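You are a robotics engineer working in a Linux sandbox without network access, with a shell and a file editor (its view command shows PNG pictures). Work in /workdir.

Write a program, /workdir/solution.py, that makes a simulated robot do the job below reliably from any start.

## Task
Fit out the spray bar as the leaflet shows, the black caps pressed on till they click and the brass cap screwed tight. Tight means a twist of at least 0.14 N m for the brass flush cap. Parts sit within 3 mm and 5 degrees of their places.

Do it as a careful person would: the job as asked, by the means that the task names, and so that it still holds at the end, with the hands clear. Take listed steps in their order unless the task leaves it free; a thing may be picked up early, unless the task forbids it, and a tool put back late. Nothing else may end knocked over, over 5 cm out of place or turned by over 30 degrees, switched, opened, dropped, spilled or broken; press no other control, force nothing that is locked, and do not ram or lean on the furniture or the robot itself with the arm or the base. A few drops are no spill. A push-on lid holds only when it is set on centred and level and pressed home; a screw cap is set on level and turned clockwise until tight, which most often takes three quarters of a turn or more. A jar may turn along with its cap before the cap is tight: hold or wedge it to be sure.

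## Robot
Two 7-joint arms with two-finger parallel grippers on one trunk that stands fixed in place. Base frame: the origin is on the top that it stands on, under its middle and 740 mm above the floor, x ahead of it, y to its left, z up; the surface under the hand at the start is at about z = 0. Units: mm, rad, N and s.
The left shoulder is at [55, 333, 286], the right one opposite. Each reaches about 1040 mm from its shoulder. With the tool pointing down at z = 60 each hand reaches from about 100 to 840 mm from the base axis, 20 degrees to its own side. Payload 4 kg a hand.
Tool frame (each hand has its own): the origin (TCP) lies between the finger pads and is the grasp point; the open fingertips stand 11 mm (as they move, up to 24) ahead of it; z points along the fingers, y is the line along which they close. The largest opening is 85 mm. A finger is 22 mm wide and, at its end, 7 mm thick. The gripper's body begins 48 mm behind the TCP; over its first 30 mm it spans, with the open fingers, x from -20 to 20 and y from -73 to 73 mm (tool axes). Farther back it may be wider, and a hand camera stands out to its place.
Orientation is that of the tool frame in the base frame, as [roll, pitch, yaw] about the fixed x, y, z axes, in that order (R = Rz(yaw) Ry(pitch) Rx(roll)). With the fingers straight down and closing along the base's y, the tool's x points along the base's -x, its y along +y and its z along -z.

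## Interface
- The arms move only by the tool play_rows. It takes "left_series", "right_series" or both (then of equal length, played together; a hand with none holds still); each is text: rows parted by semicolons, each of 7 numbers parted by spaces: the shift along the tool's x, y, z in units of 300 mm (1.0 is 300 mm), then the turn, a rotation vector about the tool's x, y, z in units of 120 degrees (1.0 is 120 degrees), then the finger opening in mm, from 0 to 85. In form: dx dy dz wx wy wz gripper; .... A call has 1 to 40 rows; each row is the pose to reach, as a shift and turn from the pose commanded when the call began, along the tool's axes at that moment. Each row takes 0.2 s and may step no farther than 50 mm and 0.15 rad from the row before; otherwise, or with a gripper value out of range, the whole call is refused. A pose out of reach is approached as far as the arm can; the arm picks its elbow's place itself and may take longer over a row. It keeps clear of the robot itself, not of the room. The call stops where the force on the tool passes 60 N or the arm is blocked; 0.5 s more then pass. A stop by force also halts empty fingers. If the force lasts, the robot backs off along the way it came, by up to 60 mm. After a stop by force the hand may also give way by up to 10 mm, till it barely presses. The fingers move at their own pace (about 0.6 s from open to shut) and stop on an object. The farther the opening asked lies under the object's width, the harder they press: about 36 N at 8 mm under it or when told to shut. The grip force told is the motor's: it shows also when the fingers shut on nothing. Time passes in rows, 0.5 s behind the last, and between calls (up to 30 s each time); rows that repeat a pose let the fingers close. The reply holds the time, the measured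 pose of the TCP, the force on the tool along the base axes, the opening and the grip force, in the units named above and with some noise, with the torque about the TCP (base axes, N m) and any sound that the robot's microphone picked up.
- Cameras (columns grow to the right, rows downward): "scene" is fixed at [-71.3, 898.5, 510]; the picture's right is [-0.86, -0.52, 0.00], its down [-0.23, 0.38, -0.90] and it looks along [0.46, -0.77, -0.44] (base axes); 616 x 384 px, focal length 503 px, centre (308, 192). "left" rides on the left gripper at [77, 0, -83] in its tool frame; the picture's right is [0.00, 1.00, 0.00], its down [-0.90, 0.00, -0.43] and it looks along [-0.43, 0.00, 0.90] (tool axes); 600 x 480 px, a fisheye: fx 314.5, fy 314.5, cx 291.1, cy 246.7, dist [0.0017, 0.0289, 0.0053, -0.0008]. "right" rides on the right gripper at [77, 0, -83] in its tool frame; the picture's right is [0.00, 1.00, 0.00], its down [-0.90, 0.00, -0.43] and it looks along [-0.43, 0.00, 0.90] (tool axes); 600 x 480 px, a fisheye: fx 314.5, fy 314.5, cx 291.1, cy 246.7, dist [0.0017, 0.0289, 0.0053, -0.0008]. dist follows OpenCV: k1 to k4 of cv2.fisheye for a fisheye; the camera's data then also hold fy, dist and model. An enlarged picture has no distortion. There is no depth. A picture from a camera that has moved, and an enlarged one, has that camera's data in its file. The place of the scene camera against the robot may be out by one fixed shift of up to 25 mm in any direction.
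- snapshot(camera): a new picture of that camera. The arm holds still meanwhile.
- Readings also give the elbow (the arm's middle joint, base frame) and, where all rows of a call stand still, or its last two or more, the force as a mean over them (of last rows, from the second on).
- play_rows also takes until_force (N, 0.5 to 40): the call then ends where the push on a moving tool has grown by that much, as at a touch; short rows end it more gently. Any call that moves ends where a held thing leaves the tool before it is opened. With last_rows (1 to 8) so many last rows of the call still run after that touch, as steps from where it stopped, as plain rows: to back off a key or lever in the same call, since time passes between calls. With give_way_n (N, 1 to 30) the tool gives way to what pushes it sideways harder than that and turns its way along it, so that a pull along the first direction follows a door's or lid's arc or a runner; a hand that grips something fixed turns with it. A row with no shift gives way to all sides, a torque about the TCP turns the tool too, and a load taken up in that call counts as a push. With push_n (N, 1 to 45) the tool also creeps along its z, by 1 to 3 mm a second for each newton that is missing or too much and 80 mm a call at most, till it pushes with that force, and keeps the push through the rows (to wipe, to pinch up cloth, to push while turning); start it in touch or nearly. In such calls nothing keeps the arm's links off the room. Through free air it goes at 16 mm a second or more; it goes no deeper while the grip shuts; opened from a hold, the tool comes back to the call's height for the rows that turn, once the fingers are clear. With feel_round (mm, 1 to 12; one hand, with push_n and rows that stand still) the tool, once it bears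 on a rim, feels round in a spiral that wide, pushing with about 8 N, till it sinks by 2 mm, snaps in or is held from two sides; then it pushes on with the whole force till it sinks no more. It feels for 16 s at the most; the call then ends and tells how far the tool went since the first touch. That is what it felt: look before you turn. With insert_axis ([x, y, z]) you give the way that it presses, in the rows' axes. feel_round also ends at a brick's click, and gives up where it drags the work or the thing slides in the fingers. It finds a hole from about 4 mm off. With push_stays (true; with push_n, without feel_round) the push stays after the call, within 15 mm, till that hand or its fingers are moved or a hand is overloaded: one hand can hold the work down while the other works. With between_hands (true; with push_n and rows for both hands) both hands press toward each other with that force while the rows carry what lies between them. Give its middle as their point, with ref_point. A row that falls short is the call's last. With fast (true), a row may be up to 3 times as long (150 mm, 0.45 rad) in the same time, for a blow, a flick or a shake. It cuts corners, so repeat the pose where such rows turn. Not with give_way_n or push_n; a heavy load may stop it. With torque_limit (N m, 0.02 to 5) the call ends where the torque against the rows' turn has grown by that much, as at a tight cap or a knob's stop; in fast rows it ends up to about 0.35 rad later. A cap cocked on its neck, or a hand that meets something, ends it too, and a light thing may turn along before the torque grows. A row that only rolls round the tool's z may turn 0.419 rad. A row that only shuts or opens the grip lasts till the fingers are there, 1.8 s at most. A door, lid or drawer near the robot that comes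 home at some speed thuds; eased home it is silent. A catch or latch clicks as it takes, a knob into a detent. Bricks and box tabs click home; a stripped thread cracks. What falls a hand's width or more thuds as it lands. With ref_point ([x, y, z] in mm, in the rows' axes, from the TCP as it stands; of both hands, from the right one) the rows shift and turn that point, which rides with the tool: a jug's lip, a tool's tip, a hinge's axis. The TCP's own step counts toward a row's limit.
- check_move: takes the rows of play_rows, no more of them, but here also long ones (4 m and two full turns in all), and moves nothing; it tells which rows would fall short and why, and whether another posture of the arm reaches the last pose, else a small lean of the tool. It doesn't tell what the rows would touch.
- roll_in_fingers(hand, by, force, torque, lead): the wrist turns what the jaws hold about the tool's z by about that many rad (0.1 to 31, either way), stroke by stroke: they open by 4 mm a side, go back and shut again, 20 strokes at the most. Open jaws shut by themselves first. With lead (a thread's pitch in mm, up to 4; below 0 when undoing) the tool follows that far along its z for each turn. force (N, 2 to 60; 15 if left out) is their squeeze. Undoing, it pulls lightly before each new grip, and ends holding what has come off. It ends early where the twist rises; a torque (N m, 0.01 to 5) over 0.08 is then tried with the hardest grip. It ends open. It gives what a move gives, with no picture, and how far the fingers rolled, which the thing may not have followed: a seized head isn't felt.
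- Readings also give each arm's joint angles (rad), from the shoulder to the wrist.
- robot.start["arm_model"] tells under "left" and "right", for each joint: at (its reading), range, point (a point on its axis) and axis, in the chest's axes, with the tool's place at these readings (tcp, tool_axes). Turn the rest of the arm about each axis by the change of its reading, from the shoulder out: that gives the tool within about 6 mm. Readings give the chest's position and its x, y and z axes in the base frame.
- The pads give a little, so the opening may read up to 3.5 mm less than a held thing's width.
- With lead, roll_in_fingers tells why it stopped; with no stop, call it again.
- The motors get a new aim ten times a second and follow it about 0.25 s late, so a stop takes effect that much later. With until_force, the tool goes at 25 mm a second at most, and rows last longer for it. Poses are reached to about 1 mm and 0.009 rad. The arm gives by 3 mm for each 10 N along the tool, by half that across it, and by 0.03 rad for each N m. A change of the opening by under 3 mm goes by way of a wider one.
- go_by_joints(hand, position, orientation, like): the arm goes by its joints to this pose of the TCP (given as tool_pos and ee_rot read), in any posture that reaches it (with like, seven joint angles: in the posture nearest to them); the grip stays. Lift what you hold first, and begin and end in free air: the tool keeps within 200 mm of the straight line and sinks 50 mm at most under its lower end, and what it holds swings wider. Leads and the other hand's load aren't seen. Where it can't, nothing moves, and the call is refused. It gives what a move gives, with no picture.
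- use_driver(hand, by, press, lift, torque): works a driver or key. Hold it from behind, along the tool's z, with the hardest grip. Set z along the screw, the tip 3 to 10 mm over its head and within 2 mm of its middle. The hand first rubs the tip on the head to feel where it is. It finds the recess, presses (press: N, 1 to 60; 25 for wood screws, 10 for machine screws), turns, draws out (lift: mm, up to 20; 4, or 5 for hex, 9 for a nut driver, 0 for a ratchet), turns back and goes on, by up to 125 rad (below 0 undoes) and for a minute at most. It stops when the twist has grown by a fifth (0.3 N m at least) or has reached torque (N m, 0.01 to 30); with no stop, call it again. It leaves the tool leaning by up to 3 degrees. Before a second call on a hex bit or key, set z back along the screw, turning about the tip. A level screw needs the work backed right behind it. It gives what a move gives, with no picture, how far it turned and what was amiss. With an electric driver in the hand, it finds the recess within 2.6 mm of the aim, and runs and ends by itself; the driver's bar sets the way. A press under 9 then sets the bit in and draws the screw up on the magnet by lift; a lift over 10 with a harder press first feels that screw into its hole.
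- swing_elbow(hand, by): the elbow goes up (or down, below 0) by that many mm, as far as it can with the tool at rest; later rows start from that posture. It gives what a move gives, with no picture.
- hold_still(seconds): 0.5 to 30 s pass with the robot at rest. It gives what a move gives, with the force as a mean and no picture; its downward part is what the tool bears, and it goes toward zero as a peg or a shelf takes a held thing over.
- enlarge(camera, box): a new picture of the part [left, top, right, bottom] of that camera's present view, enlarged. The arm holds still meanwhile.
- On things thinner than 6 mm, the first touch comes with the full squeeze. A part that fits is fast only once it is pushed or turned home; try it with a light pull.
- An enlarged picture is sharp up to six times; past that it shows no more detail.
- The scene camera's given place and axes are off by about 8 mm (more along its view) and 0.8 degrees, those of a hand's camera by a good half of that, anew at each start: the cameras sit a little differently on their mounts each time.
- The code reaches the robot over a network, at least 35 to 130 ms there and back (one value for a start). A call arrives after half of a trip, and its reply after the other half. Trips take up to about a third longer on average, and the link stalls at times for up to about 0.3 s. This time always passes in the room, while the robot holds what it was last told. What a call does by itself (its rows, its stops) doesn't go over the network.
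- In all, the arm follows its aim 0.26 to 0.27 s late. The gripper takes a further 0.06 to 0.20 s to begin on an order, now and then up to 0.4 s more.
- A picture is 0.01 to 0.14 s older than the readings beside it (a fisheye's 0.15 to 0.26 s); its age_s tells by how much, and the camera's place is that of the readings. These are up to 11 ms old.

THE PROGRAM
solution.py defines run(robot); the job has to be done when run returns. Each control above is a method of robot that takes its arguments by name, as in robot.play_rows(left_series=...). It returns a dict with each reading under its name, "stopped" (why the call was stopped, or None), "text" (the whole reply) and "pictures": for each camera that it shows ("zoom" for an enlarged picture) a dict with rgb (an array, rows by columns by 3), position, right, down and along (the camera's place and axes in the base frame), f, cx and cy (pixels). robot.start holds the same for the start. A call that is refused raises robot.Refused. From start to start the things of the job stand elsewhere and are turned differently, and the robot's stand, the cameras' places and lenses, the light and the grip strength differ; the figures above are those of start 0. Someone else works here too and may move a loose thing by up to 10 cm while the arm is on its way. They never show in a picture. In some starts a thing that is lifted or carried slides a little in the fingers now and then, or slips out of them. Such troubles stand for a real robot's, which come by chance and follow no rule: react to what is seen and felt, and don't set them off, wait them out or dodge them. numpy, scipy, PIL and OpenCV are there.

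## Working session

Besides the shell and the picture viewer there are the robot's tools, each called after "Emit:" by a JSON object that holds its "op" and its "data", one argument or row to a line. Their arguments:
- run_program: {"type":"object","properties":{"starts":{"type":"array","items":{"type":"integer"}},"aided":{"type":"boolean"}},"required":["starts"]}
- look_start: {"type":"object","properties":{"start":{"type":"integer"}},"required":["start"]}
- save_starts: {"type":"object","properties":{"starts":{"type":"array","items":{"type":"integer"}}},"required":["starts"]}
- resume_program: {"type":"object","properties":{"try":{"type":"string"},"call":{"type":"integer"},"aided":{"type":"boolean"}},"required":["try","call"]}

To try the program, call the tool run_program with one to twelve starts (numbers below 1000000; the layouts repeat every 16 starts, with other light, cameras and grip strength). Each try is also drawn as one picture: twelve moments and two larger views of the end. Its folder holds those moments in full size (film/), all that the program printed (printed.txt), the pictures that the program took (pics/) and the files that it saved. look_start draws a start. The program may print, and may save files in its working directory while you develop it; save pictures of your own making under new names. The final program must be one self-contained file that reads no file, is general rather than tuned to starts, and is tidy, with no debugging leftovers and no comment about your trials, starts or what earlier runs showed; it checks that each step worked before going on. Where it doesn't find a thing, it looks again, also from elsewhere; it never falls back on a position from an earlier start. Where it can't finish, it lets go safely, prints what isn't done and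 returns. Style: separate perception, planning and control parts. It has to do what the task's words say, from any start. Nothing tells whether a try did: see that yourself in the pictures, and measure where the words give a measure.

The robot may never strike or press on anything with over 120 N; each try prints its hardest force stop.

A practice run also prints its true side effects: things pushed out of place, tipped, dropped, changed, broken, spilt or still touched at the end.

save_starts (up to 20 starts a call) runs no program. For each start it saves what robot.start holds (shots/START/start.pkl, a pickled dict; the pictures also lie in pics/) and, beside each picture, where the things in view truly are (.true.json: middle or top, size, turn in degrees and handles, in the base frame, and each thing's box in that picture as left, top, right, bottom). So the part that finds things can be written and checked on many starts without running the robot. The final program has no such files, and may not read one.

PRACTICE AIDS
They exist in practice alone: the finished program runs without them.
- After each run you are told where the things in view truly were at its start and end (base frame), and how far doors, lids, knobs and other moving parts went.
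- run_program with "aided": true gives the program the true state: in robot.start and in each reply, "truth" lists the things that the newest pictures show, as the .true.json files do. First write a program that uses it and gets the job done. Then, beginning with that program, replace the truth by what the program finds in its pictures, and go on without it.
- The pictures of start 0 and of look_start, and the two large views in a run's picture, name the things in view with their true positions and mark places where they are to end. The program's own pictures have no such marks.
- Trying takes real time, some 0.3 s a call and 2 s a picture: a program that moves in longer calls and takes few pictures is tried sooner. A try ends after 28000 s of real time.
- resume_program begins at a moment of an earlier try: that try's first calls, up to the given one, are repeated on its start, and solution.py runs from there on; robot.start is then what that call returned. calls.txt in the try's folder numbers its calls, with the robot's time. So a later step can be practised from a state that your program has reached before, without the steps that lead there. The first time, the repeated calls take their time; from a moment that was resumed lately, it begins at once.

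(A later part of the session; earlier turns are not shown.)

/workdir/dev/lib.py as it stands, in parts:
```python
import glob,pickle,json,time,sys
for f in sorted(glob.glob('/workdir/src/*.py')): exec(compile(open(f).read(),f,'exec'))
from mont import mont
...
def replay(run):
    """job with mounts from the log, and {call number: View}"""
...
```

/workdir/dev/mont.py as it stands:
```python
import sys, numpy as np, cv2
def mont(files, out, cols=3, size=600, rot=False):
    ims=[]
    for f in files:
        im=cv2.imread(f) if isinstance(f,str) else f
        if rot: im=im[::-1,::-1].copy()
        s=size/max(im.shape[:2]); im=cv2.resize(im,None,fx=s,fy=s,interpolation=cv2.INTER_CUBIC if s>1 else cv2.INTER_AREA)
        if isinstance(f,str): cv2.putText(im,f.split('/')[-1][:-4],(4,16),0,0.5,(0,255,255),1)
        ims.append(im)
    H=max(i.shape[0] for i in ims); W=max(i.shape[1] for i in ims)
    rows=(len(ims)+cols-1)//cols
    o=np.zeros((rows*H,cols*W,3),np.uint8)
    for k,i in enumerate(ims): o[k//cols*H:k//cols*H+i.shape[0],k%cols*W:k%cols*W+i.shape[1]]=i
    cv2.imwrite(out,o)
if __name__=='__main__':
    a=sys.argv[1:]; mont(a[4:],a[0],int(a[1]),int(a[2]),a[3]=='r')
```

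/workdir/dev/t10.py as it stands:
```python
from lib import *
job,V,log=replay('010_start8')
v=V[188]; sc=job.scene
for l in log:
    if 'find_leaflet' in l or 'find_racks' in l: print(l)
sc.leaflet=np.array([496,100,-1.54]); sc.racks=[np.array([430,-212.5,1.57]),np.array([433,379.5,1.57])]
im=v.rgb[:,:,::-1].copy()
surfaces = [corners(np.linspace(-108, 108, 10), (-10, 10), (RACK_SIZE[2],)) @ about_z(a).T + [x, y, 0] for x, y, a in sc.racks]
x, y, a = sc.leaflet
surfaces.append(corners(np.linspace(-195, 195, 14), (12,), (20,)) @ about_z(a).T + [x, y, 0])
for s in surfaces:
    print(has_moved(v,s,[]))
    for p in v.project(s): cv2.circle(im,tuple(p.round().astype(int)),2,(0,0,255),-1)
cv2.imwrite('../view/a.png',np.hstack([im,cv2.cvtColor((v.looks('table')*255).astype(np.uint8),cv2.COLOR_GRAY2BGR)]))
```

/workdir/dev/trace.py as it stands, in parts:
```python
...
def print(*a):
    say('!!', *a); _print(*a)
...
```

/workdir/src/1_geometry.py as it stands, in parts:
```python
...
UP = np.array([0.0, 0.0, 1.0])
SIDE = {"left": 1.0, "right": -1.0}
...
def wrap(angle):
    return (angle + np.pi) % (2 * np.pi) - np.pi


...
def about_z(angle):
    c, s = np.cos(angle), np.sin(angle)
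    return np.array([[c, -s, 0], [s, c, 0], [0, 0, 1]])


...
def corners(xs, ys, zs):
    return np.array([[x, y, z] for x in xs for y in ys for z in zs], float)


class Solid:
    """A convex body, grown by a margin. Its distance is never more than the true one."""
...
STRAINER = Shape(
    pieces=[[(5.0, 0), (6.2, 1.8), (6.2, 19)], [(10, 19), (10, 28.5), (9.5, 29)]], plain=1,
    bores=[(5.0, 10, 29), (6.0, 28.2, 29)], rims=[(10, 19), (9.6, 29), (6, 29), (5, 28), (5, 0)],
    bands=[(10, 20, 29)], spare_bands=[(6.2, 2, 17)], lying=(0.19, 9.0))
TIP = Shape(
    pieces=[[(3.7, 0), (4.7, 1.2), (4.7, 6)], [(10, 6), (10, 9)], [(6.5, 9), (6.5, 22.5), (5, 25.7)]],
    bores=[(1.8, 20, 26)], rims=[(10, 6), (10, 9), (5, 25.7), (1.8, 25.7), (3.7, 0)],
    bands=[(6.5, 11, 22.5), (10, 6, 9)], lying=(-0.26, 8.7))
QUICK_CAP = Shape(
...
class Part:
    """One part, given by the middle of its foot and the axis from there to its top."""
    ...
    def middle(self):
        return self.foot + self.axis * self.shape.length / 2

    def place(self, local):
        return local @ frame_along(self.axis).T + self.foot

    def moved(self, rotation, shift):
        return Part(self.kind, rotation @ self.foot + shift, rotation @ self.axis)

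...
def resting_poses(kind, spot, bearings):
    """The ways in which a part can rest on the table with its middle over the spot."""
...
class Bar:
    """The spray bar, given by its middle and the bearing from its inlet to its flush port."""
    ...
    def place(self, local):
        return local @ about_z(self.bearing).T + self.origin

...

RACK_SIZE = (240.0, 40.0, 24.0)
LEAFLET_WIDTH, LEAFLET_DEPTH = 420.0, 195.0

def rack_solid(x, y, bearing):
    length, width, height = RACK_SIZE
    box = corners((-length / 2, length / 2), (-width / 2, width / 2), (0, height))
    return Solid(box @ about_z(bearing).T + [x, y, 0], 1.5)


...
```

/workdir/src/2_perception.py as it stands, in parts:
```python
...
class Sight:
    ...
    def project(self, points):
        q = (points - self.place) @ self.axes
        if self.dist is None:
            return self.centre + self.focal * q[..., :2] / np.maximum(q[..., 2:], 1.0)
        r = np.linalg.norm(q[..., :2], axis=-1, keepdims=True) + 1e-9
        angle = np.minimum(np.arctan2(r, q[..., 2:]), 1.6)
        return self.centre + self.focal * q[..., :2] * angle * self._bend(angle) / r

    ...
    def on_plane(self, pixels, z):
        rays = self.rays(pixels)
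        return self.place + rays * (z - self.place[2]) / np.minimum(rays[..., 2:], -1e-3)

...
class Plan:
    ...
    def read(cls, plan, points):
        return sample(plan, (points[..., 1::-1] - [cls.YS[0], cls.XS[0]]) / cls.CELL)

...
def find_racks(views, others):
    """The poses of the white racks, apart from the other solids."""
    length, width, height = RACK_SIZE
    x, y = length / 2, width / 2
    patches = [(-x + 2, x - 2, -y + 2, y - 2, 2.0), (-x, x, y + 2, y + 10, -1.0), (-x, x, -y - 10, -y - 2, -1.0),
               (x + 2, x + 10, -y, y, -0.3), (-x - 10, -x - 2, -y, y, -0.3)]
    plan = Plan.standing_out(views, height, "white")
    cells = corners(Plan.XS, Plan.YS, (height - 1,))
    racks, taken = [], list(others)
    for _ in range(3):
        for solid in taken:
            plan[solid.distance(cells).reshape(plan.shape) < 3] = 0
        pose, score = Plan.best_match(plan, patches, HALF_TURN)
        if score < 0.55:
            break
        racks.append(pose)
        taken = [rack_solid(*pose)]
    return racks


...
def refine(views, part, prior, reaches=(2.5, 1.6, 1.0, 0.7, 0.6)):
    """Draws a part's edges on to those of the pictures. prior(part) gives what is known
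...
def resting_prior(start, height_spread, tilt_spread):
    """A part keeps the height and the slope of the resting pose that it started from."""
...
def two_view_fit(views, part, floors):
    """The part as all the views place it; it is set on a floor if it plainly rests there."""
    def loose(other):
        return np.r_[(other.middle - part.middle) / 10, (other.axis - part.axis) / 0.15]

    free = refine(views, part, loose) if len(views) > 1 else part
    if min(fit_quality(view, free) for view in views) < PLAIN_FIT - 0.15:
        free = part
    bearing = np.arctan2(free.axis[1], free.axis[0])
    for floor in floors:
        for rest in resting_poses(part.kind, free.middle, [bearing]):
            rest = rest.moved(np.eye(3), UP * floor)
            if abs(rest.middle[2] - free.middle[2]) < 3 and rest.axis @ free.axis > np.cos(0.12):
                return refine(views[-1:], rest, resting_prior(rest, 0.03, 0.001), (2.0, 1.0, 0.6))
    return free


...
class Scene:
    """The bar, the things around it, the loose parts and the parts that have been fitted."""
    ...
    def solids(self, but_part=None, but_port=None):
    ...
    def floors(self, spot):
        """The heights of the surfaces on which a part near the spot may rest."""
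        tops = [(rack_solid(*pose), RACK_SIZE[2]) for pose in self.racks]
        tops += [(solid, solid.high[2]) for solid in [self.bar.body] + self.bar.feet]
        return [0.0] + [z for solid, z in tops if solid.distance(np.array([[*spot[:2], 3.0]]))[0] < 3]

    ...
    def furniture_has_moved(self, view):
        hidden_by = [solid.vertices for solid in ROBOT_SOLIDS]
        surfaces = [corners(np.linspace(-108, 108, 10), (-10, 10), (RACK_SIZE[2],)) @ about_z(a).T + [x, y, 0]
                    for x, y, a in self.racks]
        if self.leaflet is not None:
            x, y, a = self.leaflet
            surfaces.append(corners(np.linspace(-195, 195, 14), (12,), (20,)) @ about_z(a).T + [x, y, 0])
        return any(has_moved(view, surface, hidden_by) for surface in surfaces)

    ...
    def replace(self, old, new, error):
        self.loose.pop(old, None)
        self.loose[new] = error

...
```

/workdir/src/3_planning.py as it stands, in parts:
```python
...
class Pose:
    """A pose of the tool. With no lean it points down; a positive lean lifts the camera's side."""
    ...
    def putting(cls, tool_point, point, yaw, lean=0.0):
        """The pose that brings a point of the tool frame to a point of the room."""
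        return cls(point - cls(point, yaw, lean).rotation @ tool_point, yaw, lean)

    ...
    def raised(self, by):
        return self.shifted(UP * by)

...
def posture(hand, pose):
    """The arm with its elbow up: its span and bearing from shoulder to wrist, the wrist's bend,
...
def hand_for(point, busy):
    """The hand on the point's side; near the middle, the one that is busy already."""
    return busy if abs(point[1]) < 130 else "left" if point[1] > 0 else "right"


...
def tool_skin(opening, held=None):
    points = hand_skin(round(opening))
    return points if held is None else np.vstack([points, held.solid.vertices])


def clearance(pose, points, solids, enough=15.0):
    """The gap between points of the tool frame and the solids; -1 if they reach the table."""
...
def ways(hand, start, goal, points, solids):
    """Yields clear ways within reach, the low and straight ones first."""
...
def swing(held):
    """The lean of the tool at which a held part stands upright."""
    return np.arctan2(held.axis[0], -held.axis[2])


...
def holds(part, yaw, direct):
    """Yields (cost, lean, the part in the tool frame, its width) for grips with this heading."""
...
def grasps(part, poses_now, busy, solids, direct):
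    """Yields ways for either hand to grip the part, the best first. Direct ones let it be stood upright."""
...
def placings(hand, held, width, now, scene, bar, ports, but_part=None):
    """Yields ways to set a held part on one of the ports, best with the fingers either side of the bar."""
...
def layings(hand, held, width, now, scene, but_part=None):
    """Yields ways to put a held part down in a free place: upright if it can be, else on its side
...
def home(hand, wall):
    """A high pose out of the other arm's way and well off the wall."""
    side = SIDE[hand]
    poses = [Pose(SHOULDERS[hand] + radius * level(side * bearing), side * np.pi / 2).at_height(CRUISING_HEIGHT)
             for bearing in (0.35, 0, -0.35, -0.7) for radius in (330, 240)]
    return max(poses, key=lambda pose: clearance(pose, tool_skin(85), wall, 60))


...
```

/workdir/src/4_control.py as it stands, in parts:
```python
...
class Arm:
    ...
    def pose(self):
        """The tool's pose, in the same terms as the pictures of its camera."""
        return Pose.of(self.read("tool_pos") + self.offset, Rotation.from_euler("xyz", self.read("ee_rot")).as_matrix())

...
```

View /workdir/view/a.png

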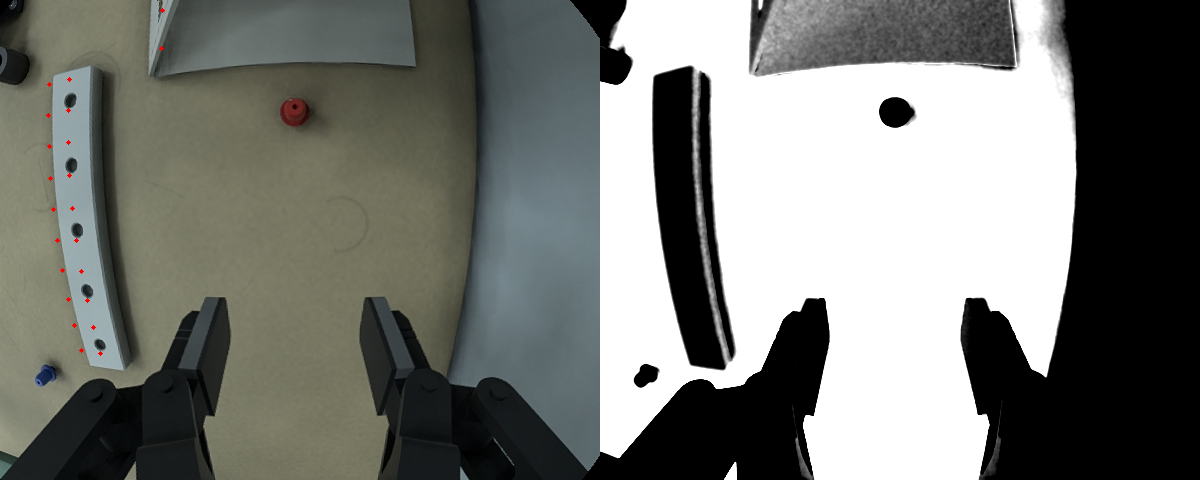

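```bash
cd /workdir/dev && cat >> t10.py <<'E'
print(v.place)
for z in (14,18,20,24):
    print(z,[v.on_plane(np.array(p,float),z)[:2].round() for p in [(54,72),(92,66),(90,366),(126,368),(70,100),(71,165),(77,230),(87,290),(99,345)]])
print(v.on_plane(np.array([102,72.]),0),v.on_plane(np.array([131,360.]),0))
for n in (191,194,197):
    w=V[n]; print(n,w.place)
ims=[]
for n in (194,197):
    w=V[n]; im=w.rgb[:,:,::-1].copy()
    for p in w.project(corners((-120,0,120), (-20, 20), (24,)) @ about_z(1.57).T + [430,-212.5, 0]): cv2.circle(im,tuple(p.round().astype(int)),1,(0,0,255),-1)
    ims.append(im)
cv2.imwrite('../view/a.png',np.hstack(ims))
E
python3 t10.py | tail -9
```

```text
[ 601.05 -185.59  217.96]
14 [array([416., -91.]), array([454., -95.]), array([ 415., -344.]), array([ 456., -340.]), array([ 434., -118.]), array([ 434., -168.]), array([ 434., -219.]), array([ 434., -268.]), array([ 433., -319.])]
18 [array([419., -93.]), array([457., -97.]), array([ 419., -341.]), array([ 459., -337.]), array([ 437., -119.]), array([ 437., -169.]), array([ 437., -218.]), array([ 438., -267.]), array([ 437., -317.])]
20 [array([421., -94.]), array([458., -97.]), array([ 421., -339.]), array([ 460., -336.]), array([ 439., -120.]), array([ 439., -169.]), array([ 439., -218.]), array([ 439., -266.]), array([ 438., -315.])]
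24 [array([425., -96.]), array([461., -99.]), array([ 424., -336.]), array([ 463., -333.]), array([ 442., -121.]), array([ 442., -169.]), array([ 442., -217.]), array([ 443., -264.]), array([ 441., -313.])]
[454.14 -95.69   0.  ] [ 454.   -341.03    0.  ]
191 [ 303.23 -546.69  410.51]
194 [ 303.68 -302.51  414.6 ]
197 [304.89 -66.01 410.2 ]
```

View /workdir/view/a.png

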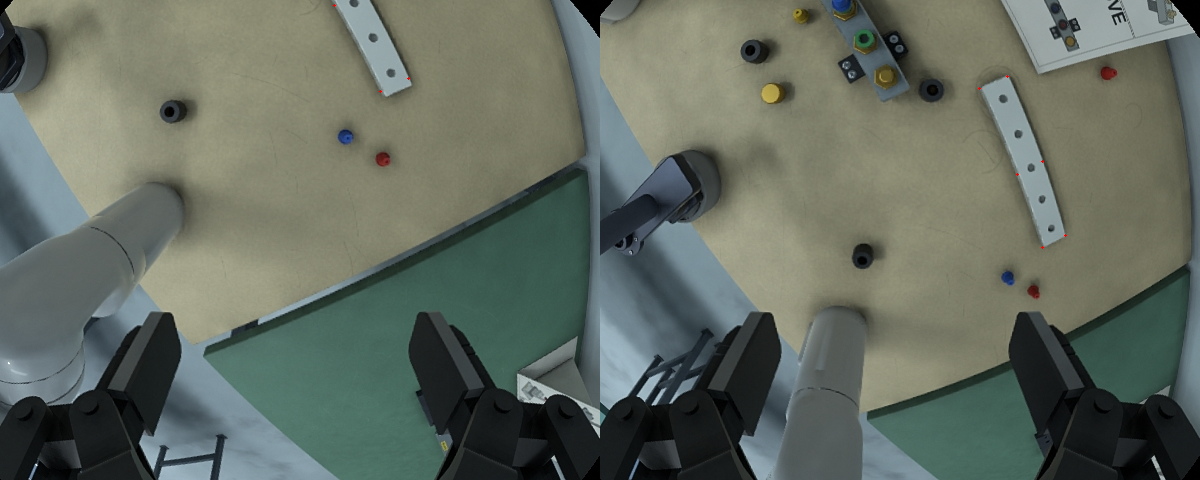

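```bash
cd /workdir/dev && cat > t10.py <<'E'
from lib import *
job,V,log=replay('010_start8')
ns=[n for n,v in V.items() if v.dist is not None and v.place[1]>250 and v.place[2]<300]
print([(n,V[n].place.round()) for n in ns])
ims=[]
for n in ns[1:3]:
    w=V[n]; im=w.rgb[:,:,::-1].copy()
    for z,c in ((24,(0,0,255)),(14,(0,255,0)),(0,(255,0,0))):
        for p in w.project(corners((-125,0,125), (-20, 20), (z,)) @ about_z(1.57).T + [434,378, 0]): cv2.circle(im,tuple(p.round().astype(int)),1,c,-1)
    ims.append(im)
cv2.imwrite('../view/a.png',cv2.resize(np.hstack(ims),None,fx=1.4,fy=1.4))
E
python3 t10.py | tail -9
```

```text
[(101, array([162., 369., 220.])), (121, array([552., 367., 227.])), (142, array([556., 470., 225.])), (335, array([307., 349., 225.]))]
```

View /workdir/view/a.png

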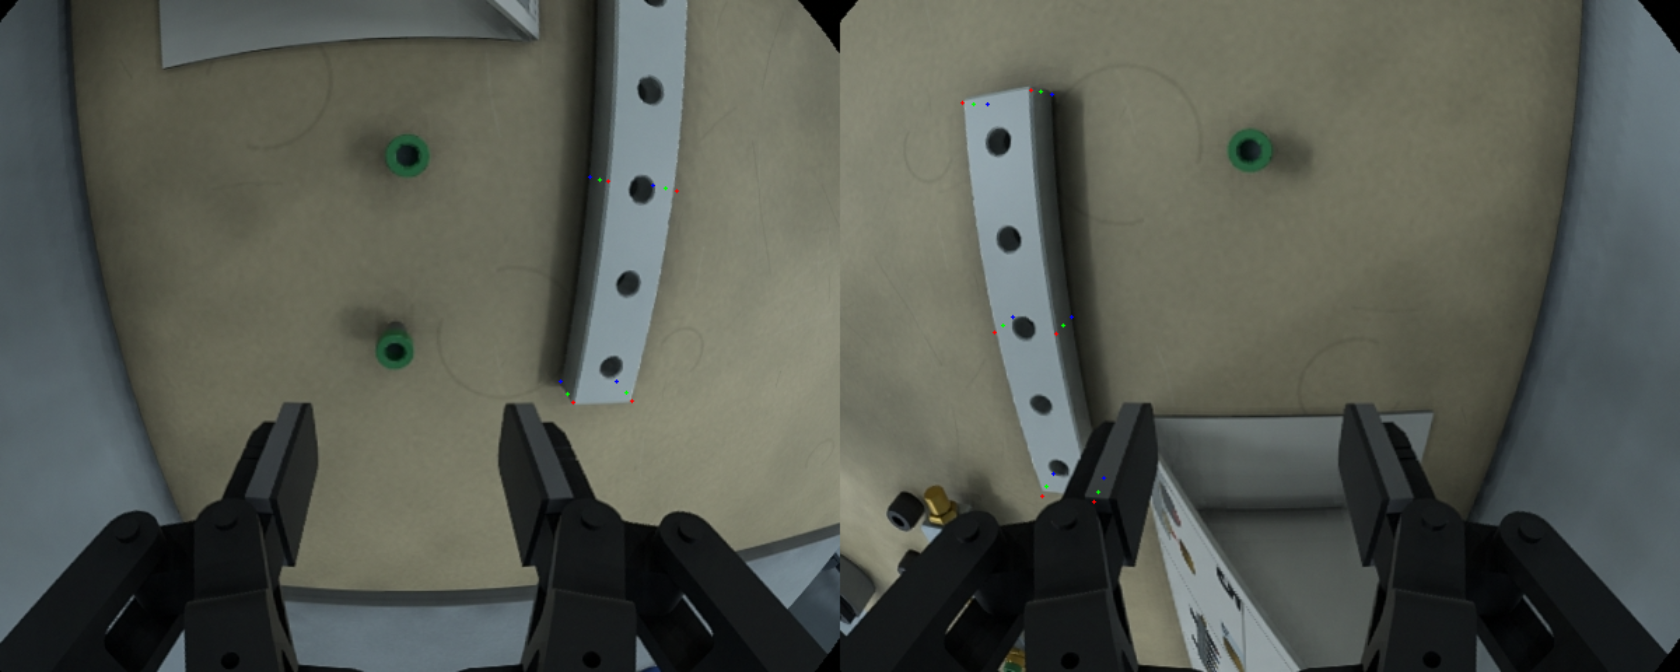

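```bash
cd /workdir
python3 - <<'E'
import re
def sub(f,a,b,n=1):
    s=open(f).read(); assert s.count(a)>=1,(f,a); assert n==0 or s.count(a)==n,(f,a,s.count(a)); open(f,'w').write(s.replace(a,b))
g,p,c='src/1_geometry.py','src/2_perception.py','src/4_control.py'
sub(g,'''    pieces=[[(5.0, 0), (6.2, 1.8), (6.2, 19)], [(10, 19), (10, 28.5), (9.5, 29)]], plain=1,
    bores=[(5.0, 10, 29), (6.0, 28.2, 29)], rims=[(10, 19), (9.6, 29), (6, 29), (5, 28), (5, 0)],
    bands=[(10, 20, 29)], spare_bands=[(6.2, 2, 17)], lying=(0.19, 9.0))''',
'''    pieces=[[(5.0, 0), (6.1, 1.8), (6.1, 19.1)], [(9.7, 19.1), (9.8, 28.6), (9.6, 28.9)]], plain=1,
    bores=[(5.0, 10, 29), (6.0, 28.2, 29)], rims=[(9.7, 19.1), (9.7, 28.9), (6, 28.9), (5, 28), (5, 0)],
    bands=[(9.8, 20, 29)], spare_bands=[(6.1, 2, 17)], lying=(0.19, 8.9))''')
sub(g,'''    pieces=[[(3.7, 0), (4.7, 1.2), (4.7, 6)], [(10, 6), (10, 9)], [(6.5, 9), (6.5, 22.5), (5, 25.7)]],
    bores=[(1.8, 20, 26)], rims=[(10, 6), (10, 9), (5, 25.7), (1.8, 25.7), (3.7, 0)],
    bands=[(6.5, 11, 22.5), (10, 6, 9)], lying=(-0.26, 8.7))''',
'''    pieces=[[(3.7, 0), (4.7, 1.2), (4.7, 6.2)], [(9.7, 6.2), (9.8, 9.2)], [(6.4, 9.2), (6.4, 22.2), (5, 25.5)]],
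    bores=[(1.75, 20, 26)], rims=[(9.7, 6.2), (9.8, 9.2), (5, 25.5), (1.75, 25.5), (3.7, 0)],
    bands=[(6.4, 11, 22.2), (9.8, 6.2, 9.2)], lying=(-0.26, 8.6))''')
sub(g,'''RACK_SIZE = (240.0, 40.0, 24.0)
''','''RACK_LENGTH, RACK_WIDTH, RACK_HEIGHTS = 248.0, 40.0, (14.0, 24.0)
''')
sub(g,'''    length, width, height = RACK_SIZE
    box = corners((-length / 2, length / 2), (-width / 2, width / 2), (0, height))
    return Solid(box @ about_z(bearing).T + [x, y, 0], 1.5)''',
'''    box = corners((-RACK_LENGTH / 2, RACK_LENGTH / 2), (-RACK_WIDTH / 2, RACK_WIDTH / 2), (0, max(RACK_HEIGHTS)))
    return Solid(box @ about_z(bearing).T + [x, y, 0], 2.0)''')
sub(p,'''    length, width, height = RACK_SIZE
    x, y = length / 2, width / 2
''','''    x, y, height = RACK_LENGTH / 2, RACK_WIDTH / 2, np.mean(RACK_HEIGHTS)
''')
sub(p,'''        tops = [(rack_solid(*pose), RACK_SIZE[2]) for pose in self.racks]''','''        tops = [(rack_solid(*pose), z) for pose in self.racks for z in RACK_HEIGHTS]''')
sub(p,'''        surfaces = [corners(np.linspace(-108, 108, 10), (-10, 10), (RACK_SIZE[2],)) @ about_z(a).T + [x, y, 0]
                    for x, y, a in self.racks]''','''        spine = corners(np.linspace(-108, 108, 12), (-4, 4), (min(RACK_HEIGHTS),))
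        surfaces = [spine @ about_z(a).T + [x, y, 0] for x, y, a in self.racks]''')
sub(p,'''    bearing = np.arctan2(free.axis[1], free.axis[0])
    for floor in floors:
        for rest in resting_poses(part.kind, free.middle, [bearing]):
            rest = rest.moved(np.eye(3), UP * floor)
            if abs(rest.middle[2] - free.middle[2]) < 3 and rest.axis @ free.axis > np.cos(0.12):
                return refine(views[-1:], rest, resting_prior(rest, 0.03, 0.001), (2.0, 1.0, 0.6))
    return free
''','''    rests = [rest.moved(np.eye(3), UP * floor) for floor in floors
             for rest in resting_poses(part.kind, free.middle, [np.arctan2(free.axis[1], free.axis[0])])
             if rest.axis @ free.axis > np.cos(0.12)]
    rest = min(rests, key=lambda rest: abs(rest.middle[2] - free.middle[2]), default=None)
    if rest is None or free.middle[2] - rest.middle[2] > (3.5 if len(views) > 1 else 6):
        return free
    on_ray = views[-1].on_plane(views[-1].project(free.middle), rest.middle[2])
    rest = rest.moved(np.eye(3), on_ray - rest.middle)
    return refine(views[-1:], rest, resting_prior(rest, 0.03, 0.001), (2.0, 1.0, 0.6))
''')
E
cd dev; python3 t9.py 010_start8; cat t2.py
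```

```text
strainer 12 free z / dist % [-0.6 -0.7 -0.8 -0.4 -1.2 -0.4 -0.7 -0.4 -0.9 -0.5 -1.3 -1.1]
    [5. 0.] -> [ 4.9 -0. ] 21
    [ 5. 28.] -> [ 5.   27.87] 497
    [ 6.  28.9] -> [ 6.03 28.9 ] 612
    [6.1 1.8] -> [6.13 1.79] 265
    [ 6.1 19.1] -> [ 5.96 19.1 ] 13
    [ 9.6 28.9] -> [ 9.35 28.82] 101
    [ 9.7 19.1] -> [ 9.5  19.54] 429
    [ 9.7 28.9] -> [ 9.77 28.67] 226
    [ 9.8 28.6] -> [ 9.74 28.36] 1075
blue tip 12 free z / dist % [-0.3 -1.5 -0.5 -1.1 -1.  -0.3 -0.5 -0.3 -0.7 -0.8 -0.6 -0.7]
    [ 1.75 25.5 ] -> [ 1.74 25.47] 168
    [3.7 0. ] -> [3.7 0. ] 0
    [4.7 1.2] -> [4.7 1.2] 0
    [4.7 6.2] -> [4.7 6.2] 0
    [ 5.  25.5] -> [ 4.96 25.42] 566
    [6.4 9.2] -> [6.4 9.2] 0
    [ 6.4 22.2] -> [ 6.33 21.86] 211
    [9.7 6.2] -> [9.54 6.2 ] 509
    [9.8 9.2] -> [9.74 9.47] 1092
from lib import *
import sys
Part.__repr__ = lambda p: '%s%s%s' % (p.kind, p.foot.round(1), p.axis.round(2))
Pose.__repr__ = lambda p: '%s%s' % (p.position.round(1), np.degrees(p.angles).round(0))
sc=Scene(); sc.bar=Bar(314.7,80.6,-np.pi/2); sc.leaflet=np.array([490,0,-np.pi/2])
def test(p,hand=None):
    hand=hand or hand_for(p.middle,'right'); t=time.time()
    for direct in (True,False):
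        for n,g in zip(range(40),grasps(p,{h:home(h) for h in SIDE},hand,sc.solids(p),direct)):
            hand=g.hand
            pl=next(placings(hand,g.held,g.width,g.pose,sc,sc.bar,range(5)) if direct else layings(hand,g.held,g.width,g.pose,sc),None)
            if pl:
                w=next(ways(hand,g.pose.raised(50),pl.pose.raised(40),tool_skin(g.width,g.held),sc.solids()),None)
                print(p,n,'|',*g,'|',*pl,w and len(w),'%.1fs'%(time.time()-t)); return
    print(p,'NONE','%.1fs'%(time.time()-t))
print(len(hand_skin(30)))
for k in ('strainer','red tip','black cap','brass cap'):
    for p in resting_poses(k,np.array([380,-200.]),[0,2,4]): test(p)
for xy in ((53,-79),(84,-67),(146,330),(127,273),(95,227),(140,-305),(169,-228),(314.7+32.5,80),(718,-250),(451,618)): test(Part('black cap',[*xy,0]))
print([ (h,list(screwing_poses(h,sc,sc.bar))[:1]) for h in SIDE])
sc.fitted[4].append(sc.bar.seated('black cap',4)); sc.fitted[4].append(sc.bar.seated('red tip',4))
print([ (h,list(screwing_poses(h,sc,sc.bar))[:1]) for h in SIDE])
for h in SIDE:
    now=home(h)
    for pt,hh,o,y in calibration_sights(sc.bar):
        now=next(viewpoints(h,pt,now,sc.solids(),hh,o,y)); print(h,now)
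```

```bash
cd /workdir && cat > dev/sub.py <<'E'
def sub(f,a,b,n=1):
    f='/workdir/src/'+{'g':'1_geometry','p':'2_perception','l':'3_planning','c':'4_control'}[f]+'.py'
    s=open(f).read(); assert s.count(a)>=1,(f,a); assert n==0 or s.count(a)==n,(f,a,s.count(a)); open(f,'w').write(s.replace(a,b))
def between(f,a,z,b):
    """replace from the start of a up to (not including) z"""
    f='/workdir/src/'+{'g':'1_geometry','p':'2_perception','l':'3_planning','c':'4_control'}[f]+'.py'
    s=open(f).read(); assert s.count(a)==1,(a,s.count(a)); i=s.index(a); j=s.index(z,i) if z else len(s); open(f,'w').write(s[:i]+b+s[j:])
E
cd dev && python3 - <<'E'
from sub import *
sub('g','[(9.7, 19.1), (9.8, 28.6), (9.6, 28.9)]]','[(9.6, 19.3), (9.75, 28.4), (9.4, 28.9)]]')
sub('g','(6.1, 19.1)]','(6.1, 19.3)]')
sub('g','rims=[(9.7, 19.1), (9.7, 28.9), (6, 28.9), (5, 28), (5, 0)]','rims=[(9.6, 19.3), (9.6, 28.8), (6, 28.9), (5, 27.9), (5, 0)]')
sub('g','bands=[(9.8, 20, 29)]','bands=[(9.75, 20, 29)]')
sub('g','[(9.7, 6.2), (9.8, 9.2)], [(6.4, 9.2), (6.4, 22.2), (5, 25.5)]]','[(9.6, 6.2), (9.75, 9.3)], [(6.35, 9.3), (6.35, 22), (5, 25.5)]]')
sub('g','rims=[(9.7, 6.2), (9.8, 9.2),','rims=[(9.6, 6.2), (9.75, 9.3),')
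sub('g','bands=[(6.4, 11, 22.2), (9.8, 6.2, 9.2)]','bands=[(6.35, 11, 22), (9.75, 6.2, 9.3)]')
sub('p','free.middle[2] - rest.middle[2] > (3.5 if len(views) > 1 else 6)','abs(free.middle[2] - rest.middle[2]) > (3.5 if len(views) > 1 else 7)')
E
python3 t9.py 010_start8 | grep free
cat > t2.py <<'E'
from lib import *
import sys
Part.__repr__ = lambda p: '%s%s%s' % (p.kind, p.foot.round(1), p.axis.round(2))
Pose.__repr__ = lambda p: '%s%s' % (p.position.round(1), np.degrees(p.angles).round(0))
sc=Scene(); sc.bar=Bar(314.7,80.6,-np.pi/2); sc.leaflet=np.array([490,100,-np.pi/2]); sc.racks=[np.array([434,-214,1.57]),np.array([434,378,1.57])]
def test(p,hand=None):
    hand=hand or hand_for(p.middle,'right'); t=time.time()
    for direct in (True,False):
        for n,g in zip(range(80),grasps(p,{h:home(h,[]) for h in SIDE},hand,sc.solids(p),direct)):
            hand=g.hand
            pl=next(placings(hand,g.held,g.width,g.pose,sc,sc.bar,range(5)) if direct else layings(hand,g.held,g.width,g.pose,sc),None)
            if pl:
                w=next(ways(hand,g.pose.raised(50),pl.pose.raised(40),tool_skin(g.width,g.held),sc.solids()),None)
                print(p,n,'|',*g,'|',*pl,w and len(w),'%.1fs'%(time.time()-t)); return
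    print(p,'NONE','%.1fs'%(time.time()-t))
if __name__=='__main__':
  for k in ('strainer','red tip'):
    p=resting_poses(k,np.array([303,352.]),[0])[2]
    for yaw in (0,np.pi):
        for c,lean,held,w in holds(p,yaw,True): print(k,round(c,2),round(np.degrees(lean)),round(np.degrees(swing(held))),held,w)
    for p in resting_poses(k,np.array([303,352.]),[0,1.38,3,4.5]): test(p)
E
python3 t2.py
```

```text
strainer 12 free z / dist % [-0.1 -0.2 -0.3  0.1 -0.4  0.2 -0.4  0.1 -0.5 -0.  -0.6 -0.5]
blue tip 12 free z / dist % [ 0.1 -1.1 -0.1 -0.7 -0.6  0.1 -0.1  0.1 -0.3 -0.3 -0.4 -0.4]
strainer 1.66 20 -59 strainer[28.   0.  34.2][-0.86  0.   -0.51] 19.5
strainer 2.01 20 -59 strainer[28.   0.  34.2][-0.86  0.   -0.51] 19.5
strainer 1.71 20 -59 strainer[28.   0.  34.2][-0.86  0.   -0.51] 19.5
strainer 1.62 30 -49 strainer[21.   0.  38.2][-0.76  0.   -0.65] 19.5
strainer 1.97 30 -49 strainer[21.   0.  38.2][-0.76  0.   -0.65] 19.5
strainer 1.82 30 -49 strainer[21.   0.  38.2][-0.76  0.   -0.65] 19.5
strainer 1.56 40 -39 strainer[15.5  0.  41.1][-0.63  0.   -0.78] 19.5
strainer 1.91 40 -39 strainer[15.5  0.  41.1][-0.63  0.   -0.78] 19.5
strainer 1.91 40 -39 strainer[15.5  0.  41.1][-0.63  0.   -0.78] 19.5
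strainer 1.6 50 -29 strainer[10.4  0.  43.5][-0.49  0.   -0.87] 19.5
strainer 1.86 50 -29 strainer[ 6.9  0.  43.5][-0.49  0.   -0.87] 19.5
strainer 1.95 50 -29 strainer[10.4  0.  43.5][-0.49  0.   -0.87] 19.5
strainer 1.65 60 -19 strainer[ 5.5  0.  45.3][-0.33  0.   -0.94] 19.5
strainer 1.83 60 -19 strainer[ 3.   0.  45.3][-0.33  0.   -0.94] 19.5
strainer 2.0 60 -19 strainer[ 5.5  0.  45.3][-0.33  0.   -0.94] 19.5
strainer 1.56 -40 39 strainer[-15.5   0.   41.1][ 0.63 -0.   -0.78] 19.5
strainer 1.91 -40 39 strainer[-15.5   0.   41.1][ 0.63 -0.   -0.78] 19.5
strainer 1.91 -40 39 strainer[-15.5   0.   41.1][ 0.63 -0.   -0.78] 19.5
strainer 1.62 -30 49 strainer[-21.    0.   38.2][ 0.76 -0.   -0.65] 19.5
strainer 1.82 -30 49 strainer[-21.    0.   38.2][ 0.76 -0.   -0.65] 19.5
strainer 1.97 -30 49 strainer[-21.    0.   38.2][ 0.76 -0.   -0.65] 19.5
strainer 1.66 -20 59 strainer[-28.    0.   34.2][ 0.86 -0.   -0.51] 19.5
strainer 1.71 -20 59 strainer[-28.    0.   34.2][ 0.86 -0.   -0.51] 19.5
strainer 2.01 -20 59 strainer[-28.    0.   34.2][ 0.86 -0.   -0.51] 19.5
strainer[303. 352.   0.][0. 0. 1.] 0 | left [304.9 355.3  45.8][420.  10.   0.] strainer[-4.3  0.  45.8][ 0.17  0.   -0.98] 19.5 33.5 | [314.7 199.4  90.2][90. 10.  0.] 0 5 0.2s
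strainer[303.  352.   28.9][-0. -0. -1.] 13 | right [292.8 341.8  32.9][225.  60.   0.] strainer[ 3.7  0.  14.5][-0.87  0.    0.5 ] 12.2 26.2 | [ 440.9 -440.    26.6][180. -41.   0.] None 24 0.6s
strainer[288.8 352.    6.2][0.98 0.   0.19] 0 | left [326.1 352.   28.7][180. -30.   0.] strainer[-21.    0.   38.2][ 0.76 -0.   -0.65] 19.5 33.5 | [314.7 180.5  85.3][-90.  49.   0.] 0 19 0.1s
strainer[300.3 338.1   6.2][0.19 0.96 0.19] 0 | left [307.6 375.7  27.7][259. -40.   0.] strainer[-15.5   0.   41.1][ 0.63 -0.   -0.78] 19.5 33.5 | [314.7 209.6  86.1][90. 39.  0.] 0 26 0.1s
strainer[317.  350.    6.2][-0.97  0.14  0.19] 0 | left [292.6 353.5  32.9][172. -10.   0.] strainer[29.  0. 22.][-1.   -0.   -0.02] 19.5 33.5 | [174.7  29.1  32.9][120. -10.   0.] None 8 0.5s
strainer[306.  365.9   6.2][-0.21 -0.96  0.19] 0 | right [298.  328.8  28.1][-102.   40.    0.] strainer[15.   0.  41.1][-0.63 -0.   -0.78] 19.5 33.5 | [318.4 181.7  85.8][105. -39.   0.] 0 26 0.1s
red tip 2.78 50 -55 red tip[ 2.8  0.  25.6][-0.82  0.   -0.58] 19.5
red tip 2.92 50 -55 red tip[ 2.8  0.  25.6][-0.82  0.   -0.58] 19.5
red tip 3.13 50 -55 red tip[ 2.8  0.  25.6][-0.82  0.   -0.58] 19.5
red tip 2.73 60 -45 red tip[ 2.   0.  26.6][-0.71  0.   -0.71] 19.5
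red tip 2.87 60 -45 red tip[ 2.   0.  26.6][-0.71  0.   -0.71] 19.5
red tip 3.08 60 -45 red tip[ 2.   0.  26.6][-0.71  0.   -0.71] 19.5
red tip[303. 352.   0.][0. 0. 1.] 0 | left [304.8 355.1  36.5][420.  10.   0.] red tip[-2.9  0.  36.5][ 0.17  0.   -0.98] 12.7 26.7 | [314.7 199.1 103.7][90. 10.  0.] 0 5 0.3s
red tip[303.  352.   25.5][-0. -0. -1.] 0 | left [307.1 345.   27.4][120. -40.   0.] red tip[-5.   0.   6.7][0.64 0.   0.77] 19.5 33.5 | [174.    9.5  27. ][240.  35.   0.] None 19 0.3s
red tip[290.7 352.   11.9][ 0.97  0.   -0.26] 0 | left [316.3 352.   28.1][180. -10.   0.] red tip[-22.4   0.   20.4][ 1.   -0.    0.09] 12.7 26.7 | [180.  -56.7  28.1][270. -10.   0.] None 17 0.4s
red tip[300.7 339.9  11.9][ 0.18  0.95 -0.26] 0 | left [305.5 365.1  28.1][79. 10.  0.] red tip[22.4  0.  20.4][-1.    0.    0.09] 12.7 26.7 | [180.  -56.7  28.1][90. 10.  0.] None 16 0.4s
red tip[315.2 350.3  11.9][-0.96  0.14 -0.26] 0 | left [304.9 351.7  27.8][172. -10.   0.] red tip[13.   0.  13.9][-0.91 -0.    0.42] 19.5 33.5 | [180.9  18.4  27.8][120. -10.   0.] None 8 0.4s
red tip[305.6 364.   11.9][-0.2  -0.94 -0.26] 0 | right [301.4 344.6  27.7][-102.   40.    0.] red tip[ 5.   0.  24.9][-0.91 -0.   -0.42] 19.5 33.5 | [183.8  93.5  27.7][300.  40.   0.] None 7 0.4s
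```

```bash
cd /workdir/dev && cat > t11.py <<'E'
from t2 import *
for spot in ([303,352.],[180,-57.],[380,-100]):
  for b in (0,1.57,3.14,4.7):
    p=resting_poses('red tip',np.array(spot),[b])[2]
    G=list(grasps(p,{h:home(h,[]) for h in SIDE},'left',sc.solids(p),True))
    print(spot,b,len(G),{(g.hand,round(np.degrees(g.pose.lean))) for g in G})
g=[h for h in holds(p,p.axis[0]*0+4.7,True)]+[h for h in holds(p,4.7+np.pi,True)]
for c,lean,held,w in g[::3]:
    for hand in SIDE:
        for port in (0,2,4):
            P=list(placings(hand,held,w,home(hand,[]),sc,sc.bar,[port]))
            print(hand,port,round(np.degrees(swing(held))),[round(np.degrees(wrap(q.pose.yaw))) for q in P])
E
python3 t11.py
```

```text
[303, 352.0] 0 0 set()
[303, 352.0] 1.57 0 set()
[303, 352.0] 3.14 0 set()
[303, 352.0] 4.7 6 {('right', 50)}
[180, -57.0] 0 0 set()
[180, -57.0] 1.57 0 set()
[180, -57.0] 3.14 0 set()
[180, -57.0] 4.7 0 set()
[380, -100] 0 0 set()
[380, -100] 1.57 0 set()
[380, -100] 3.14 0 set()
[380, -100] 4.7 0 set()
left 0 -55 [-90, -105, 120, 60, -120, -135, 45, 135, 30]
left 2 -55 [60, -120, 45, -135, 120, 30, 15, 135, -105]
left 4 -55 [-120, -135, 0, 60, 45, 75, 30, 15, 90]
right 0 -55 [120, 135, 0, 15]
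right 2 -55 [120, 135, 0, -15]
right 4 -55 [105, 120, 135, 0, -45, -30, -60, -15]
left 0 -45 [-90, -105, 120, 60, -120, 135, 45, -135, -150, 105, 75, -165, -180, 150, 165, 90, 30]
left 2 -45 [-105, 120, 60, -120, 45, 135, -135, 105, 75, -180, 30, 150, -90, -150, 165, 90, 15, -165]
left 4 -45 [-120, 45, 90, -135, 75, 60, -180, 0, 30, -150, -105, 15, -165, 105, 165, 150, 135, 120]
right 0 -45 [120, 135, 150, 105, 165, 15, 0, 30]
right 2 -45 [120, 135, 0, 150, 105, -180, 165, 15, -15, -60]
right 4 -45 [105, 120, 135, -45, -180, 0, -30, 150, -60, -15, 165, -165, -75, -150, -90, -105]
```

```bash
cd /workdir/dev && cat > t11.py <<'E'
from t2 import *
for spot in ([303,352.],[180,-57.],[380,-100]):
  for b in (0,1.57,3.14,4.7):
    p=resting_poses('red tip',np.array(spot),[b])[2]
    for yaw in (b,b+np.pi):
      for c,lean,held,w in list(holds(p,yaw,True))[::3]:
        pose=Pose.putting(held.middle,p.middle,yaw,lean)
        pts=tool_skin(w+14)@pose.rotation.T+pose.position; pts2=tool_skin(w)@pose.rotation.T+pose.position
        print(spot,b,round(np.degrees(lean)),pose.wrist.round(),'low %.1f %.1f'%(pts[:,2].min(),pts2[:,2].min()),'gap %.1f'%clearance(pose,tool_skin(w+14),sc.solids()),[np.array(posture(h,pose)).round(2) for h in SIDE])
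E
python3 t11.py
```

```text
[303, 352.0] 0 50 [549. 352. 225.] low 2.9 2.2 gap -10.0 [array([493.46,   0.04,   1.31,  -0.02]), array([841.51,   0.95,   1.98,  -1.01])]
[303, 352.0] 0 60 [583. 352. 178.] low 2.4 1.9 gap -10.0 [array([534.2 ,   0.04,   1.51,  -0.02]), array([866.03,   0.92,   2.05,  -0.99])]
[303, 352.0] 1.57 50 [303. 598. 225.] low 2.9 2.2 gap 15.0 [array([367.13,   0.83,   0.93,   0.18]), array([961.45,   1.31,   2.34,   0.3 ])]
[303, 352.0] 1.57 60 [303. 632. 178.] low 2.4 1.9 gap 15.0 [array([402.27,   0.89,   1.1 ,   0.12]), array([997.86,   1.32,   2.47,   0.31])]
[303, 352.0] 3.14 50 [ 57. 352. 225.] low 2.9 2.2 gap -56.4 [array([64.98,  1.71,  2.17,  0.59]), array([685.11,   1.58,   1.25,   1.22])]
[303, 352.0] 3.14 60 [ 23. 352. 178.] low 2.4 1.9 gap -45.2 [array([116.05,   2.59,   1.35,   0.39]), array([691.88,   1.62,   1.35,   1.11])]
[303, 352.0] 4.7 50 [300. 106. 225.] low 2.9 2.2 gap 1.9 [array([333.98,  -0.75,   0.86,  -0.13]), array([501.23,   1.07,   0.5 ,   2.98])]
[303, 352.0] 4.7 60 [300.  72. 178.] low 2.4 1.9 gap -11.7 [array([367.99,  -0.82,   1.01,  -0.07]), array([480.43,   1.03,   0.79,   3.06])]
[180, -57.0] 0 50 [426. -57. 225.] low 2.9 2.2 gap -5.4 [array([536.26,  -0.81,   1.3 ,   0.45]), array([460.8 ,   0.64,   1.16,  -0.27])]
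[180, -57.0] 0 60 [460. -57. 178.] low 2.4 1.9 gap -5.1 [array([566.73,  -0.77,   1.48,   0.39]), array([495.93,   0.6 ,   1.34,  -0.23])]
[180, -57.0] 1.57 50 [180. 189. 225.] low 2.9 2.2 gap 15.0 [array([194.89,  -0.86,   1.42,   2.71]), array([536.39,   1.34,   1.42,   0.13])]
[180, -57.0] 1.57 60 [180. 223. 178.] low 2.4 1.9 gap 15.0 [array([193.83,  -0.73,   1.74,   2.51]), array([575.85,   1.36,   1.62,   0.12])]
[180, -57.0] 3.14 50 [-66. -57. 225.] low 2.9 2.2 gap -33.6 [array([411.22,  -1.89,   0.95,  -0.41]), array([307.21,   2.  ,   0.83,   0.08])]
[180, -57.0] 3.14 60 [-100.  -57.  178.] low 2.4 1.9 gap -33.8 [array([431.92,  -1.96,   1.11,  -0.28]), array([334.52,   2.1 ,   0.97,  -0.02])]
[180, -57.0] 4.7 50 [ 177. -303.  225.] low 2.9 2.2 gap 8.8 [array([646.76,  -1.39,   1.76,  -0.15]), array([134.56,   0.23,   1.55,  -1.95])]
[180, -57.0] 4.7 60 [ 177. -337.  178.] low 2.4 1.9 gap 8.6 [array([685.36,  -1.4 ,   2.02,  -0.15]), array([158.87,  -0.06,   1.4 ,  -1.74])]
[380, -100] 0 50 [ 626. -100.  225.] low 2.9 2.2 gap -57.7 [array([713.57,  -0.65,   1.92,   0.6 ]), array([614.15,   0.39,   1.62,  -0.27])]
[380, -100] 0 60 [ 660. -100.  178.] low 2.4 1.9 gap -60.0 [array([745.8 ,  -0.62,   2.24,   0.71]), array([651.32,   0.37,   1.84,  -0.26])]
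[380, -100] 1.57 50 [380. 146. 225.] low 2.9 2.2 gap -10.7 [array([374.19,  -0.52,   0.83,   3.05]), array([577.06,   0.98,   1.46,   0.37])]
[380, -100] 1.57 60 [380. 180. 178.] low 2.4 1.9 gap -16.4 [array([369.77,  -0.44,   1.07,   2.97]), array([611.56,   1.01,   1.66,   0.34])]
[380, -100] 3.14 50 [ 134. -100.  225.] low 2.9 2.2 gap -8.1 [array([440.14,  -1.4 ,   0.86,  -0.63]), array([249.48,   1.26,   1.02,   2.61])]
[380, -100] 3.14 60 [ 100. -100.  178.] low 2.4 1.9 gap -16.1 [array([444.69,  -1.48,   1.04,  -0.4 ]), array([257.57,   1.4 ,   1.2 ,   2.51])]
[380, -100] 4.7 50 [ 377. -346.  225.] low 2.9 2.2 gap -4.8 [array([749.25,  -1.13,   2.26,  -0.52]), array([323.15,  -0.05,   0.87,  -2.81])]
[380, -100] 4.7 60 [ 377. -380.  178.] low 2.4 1.9 gap -10.5 [array([784.55,  -1.15,   2.36,  -0.52]), array([338.06,  -0.16,   1.03,   0.01])]
```

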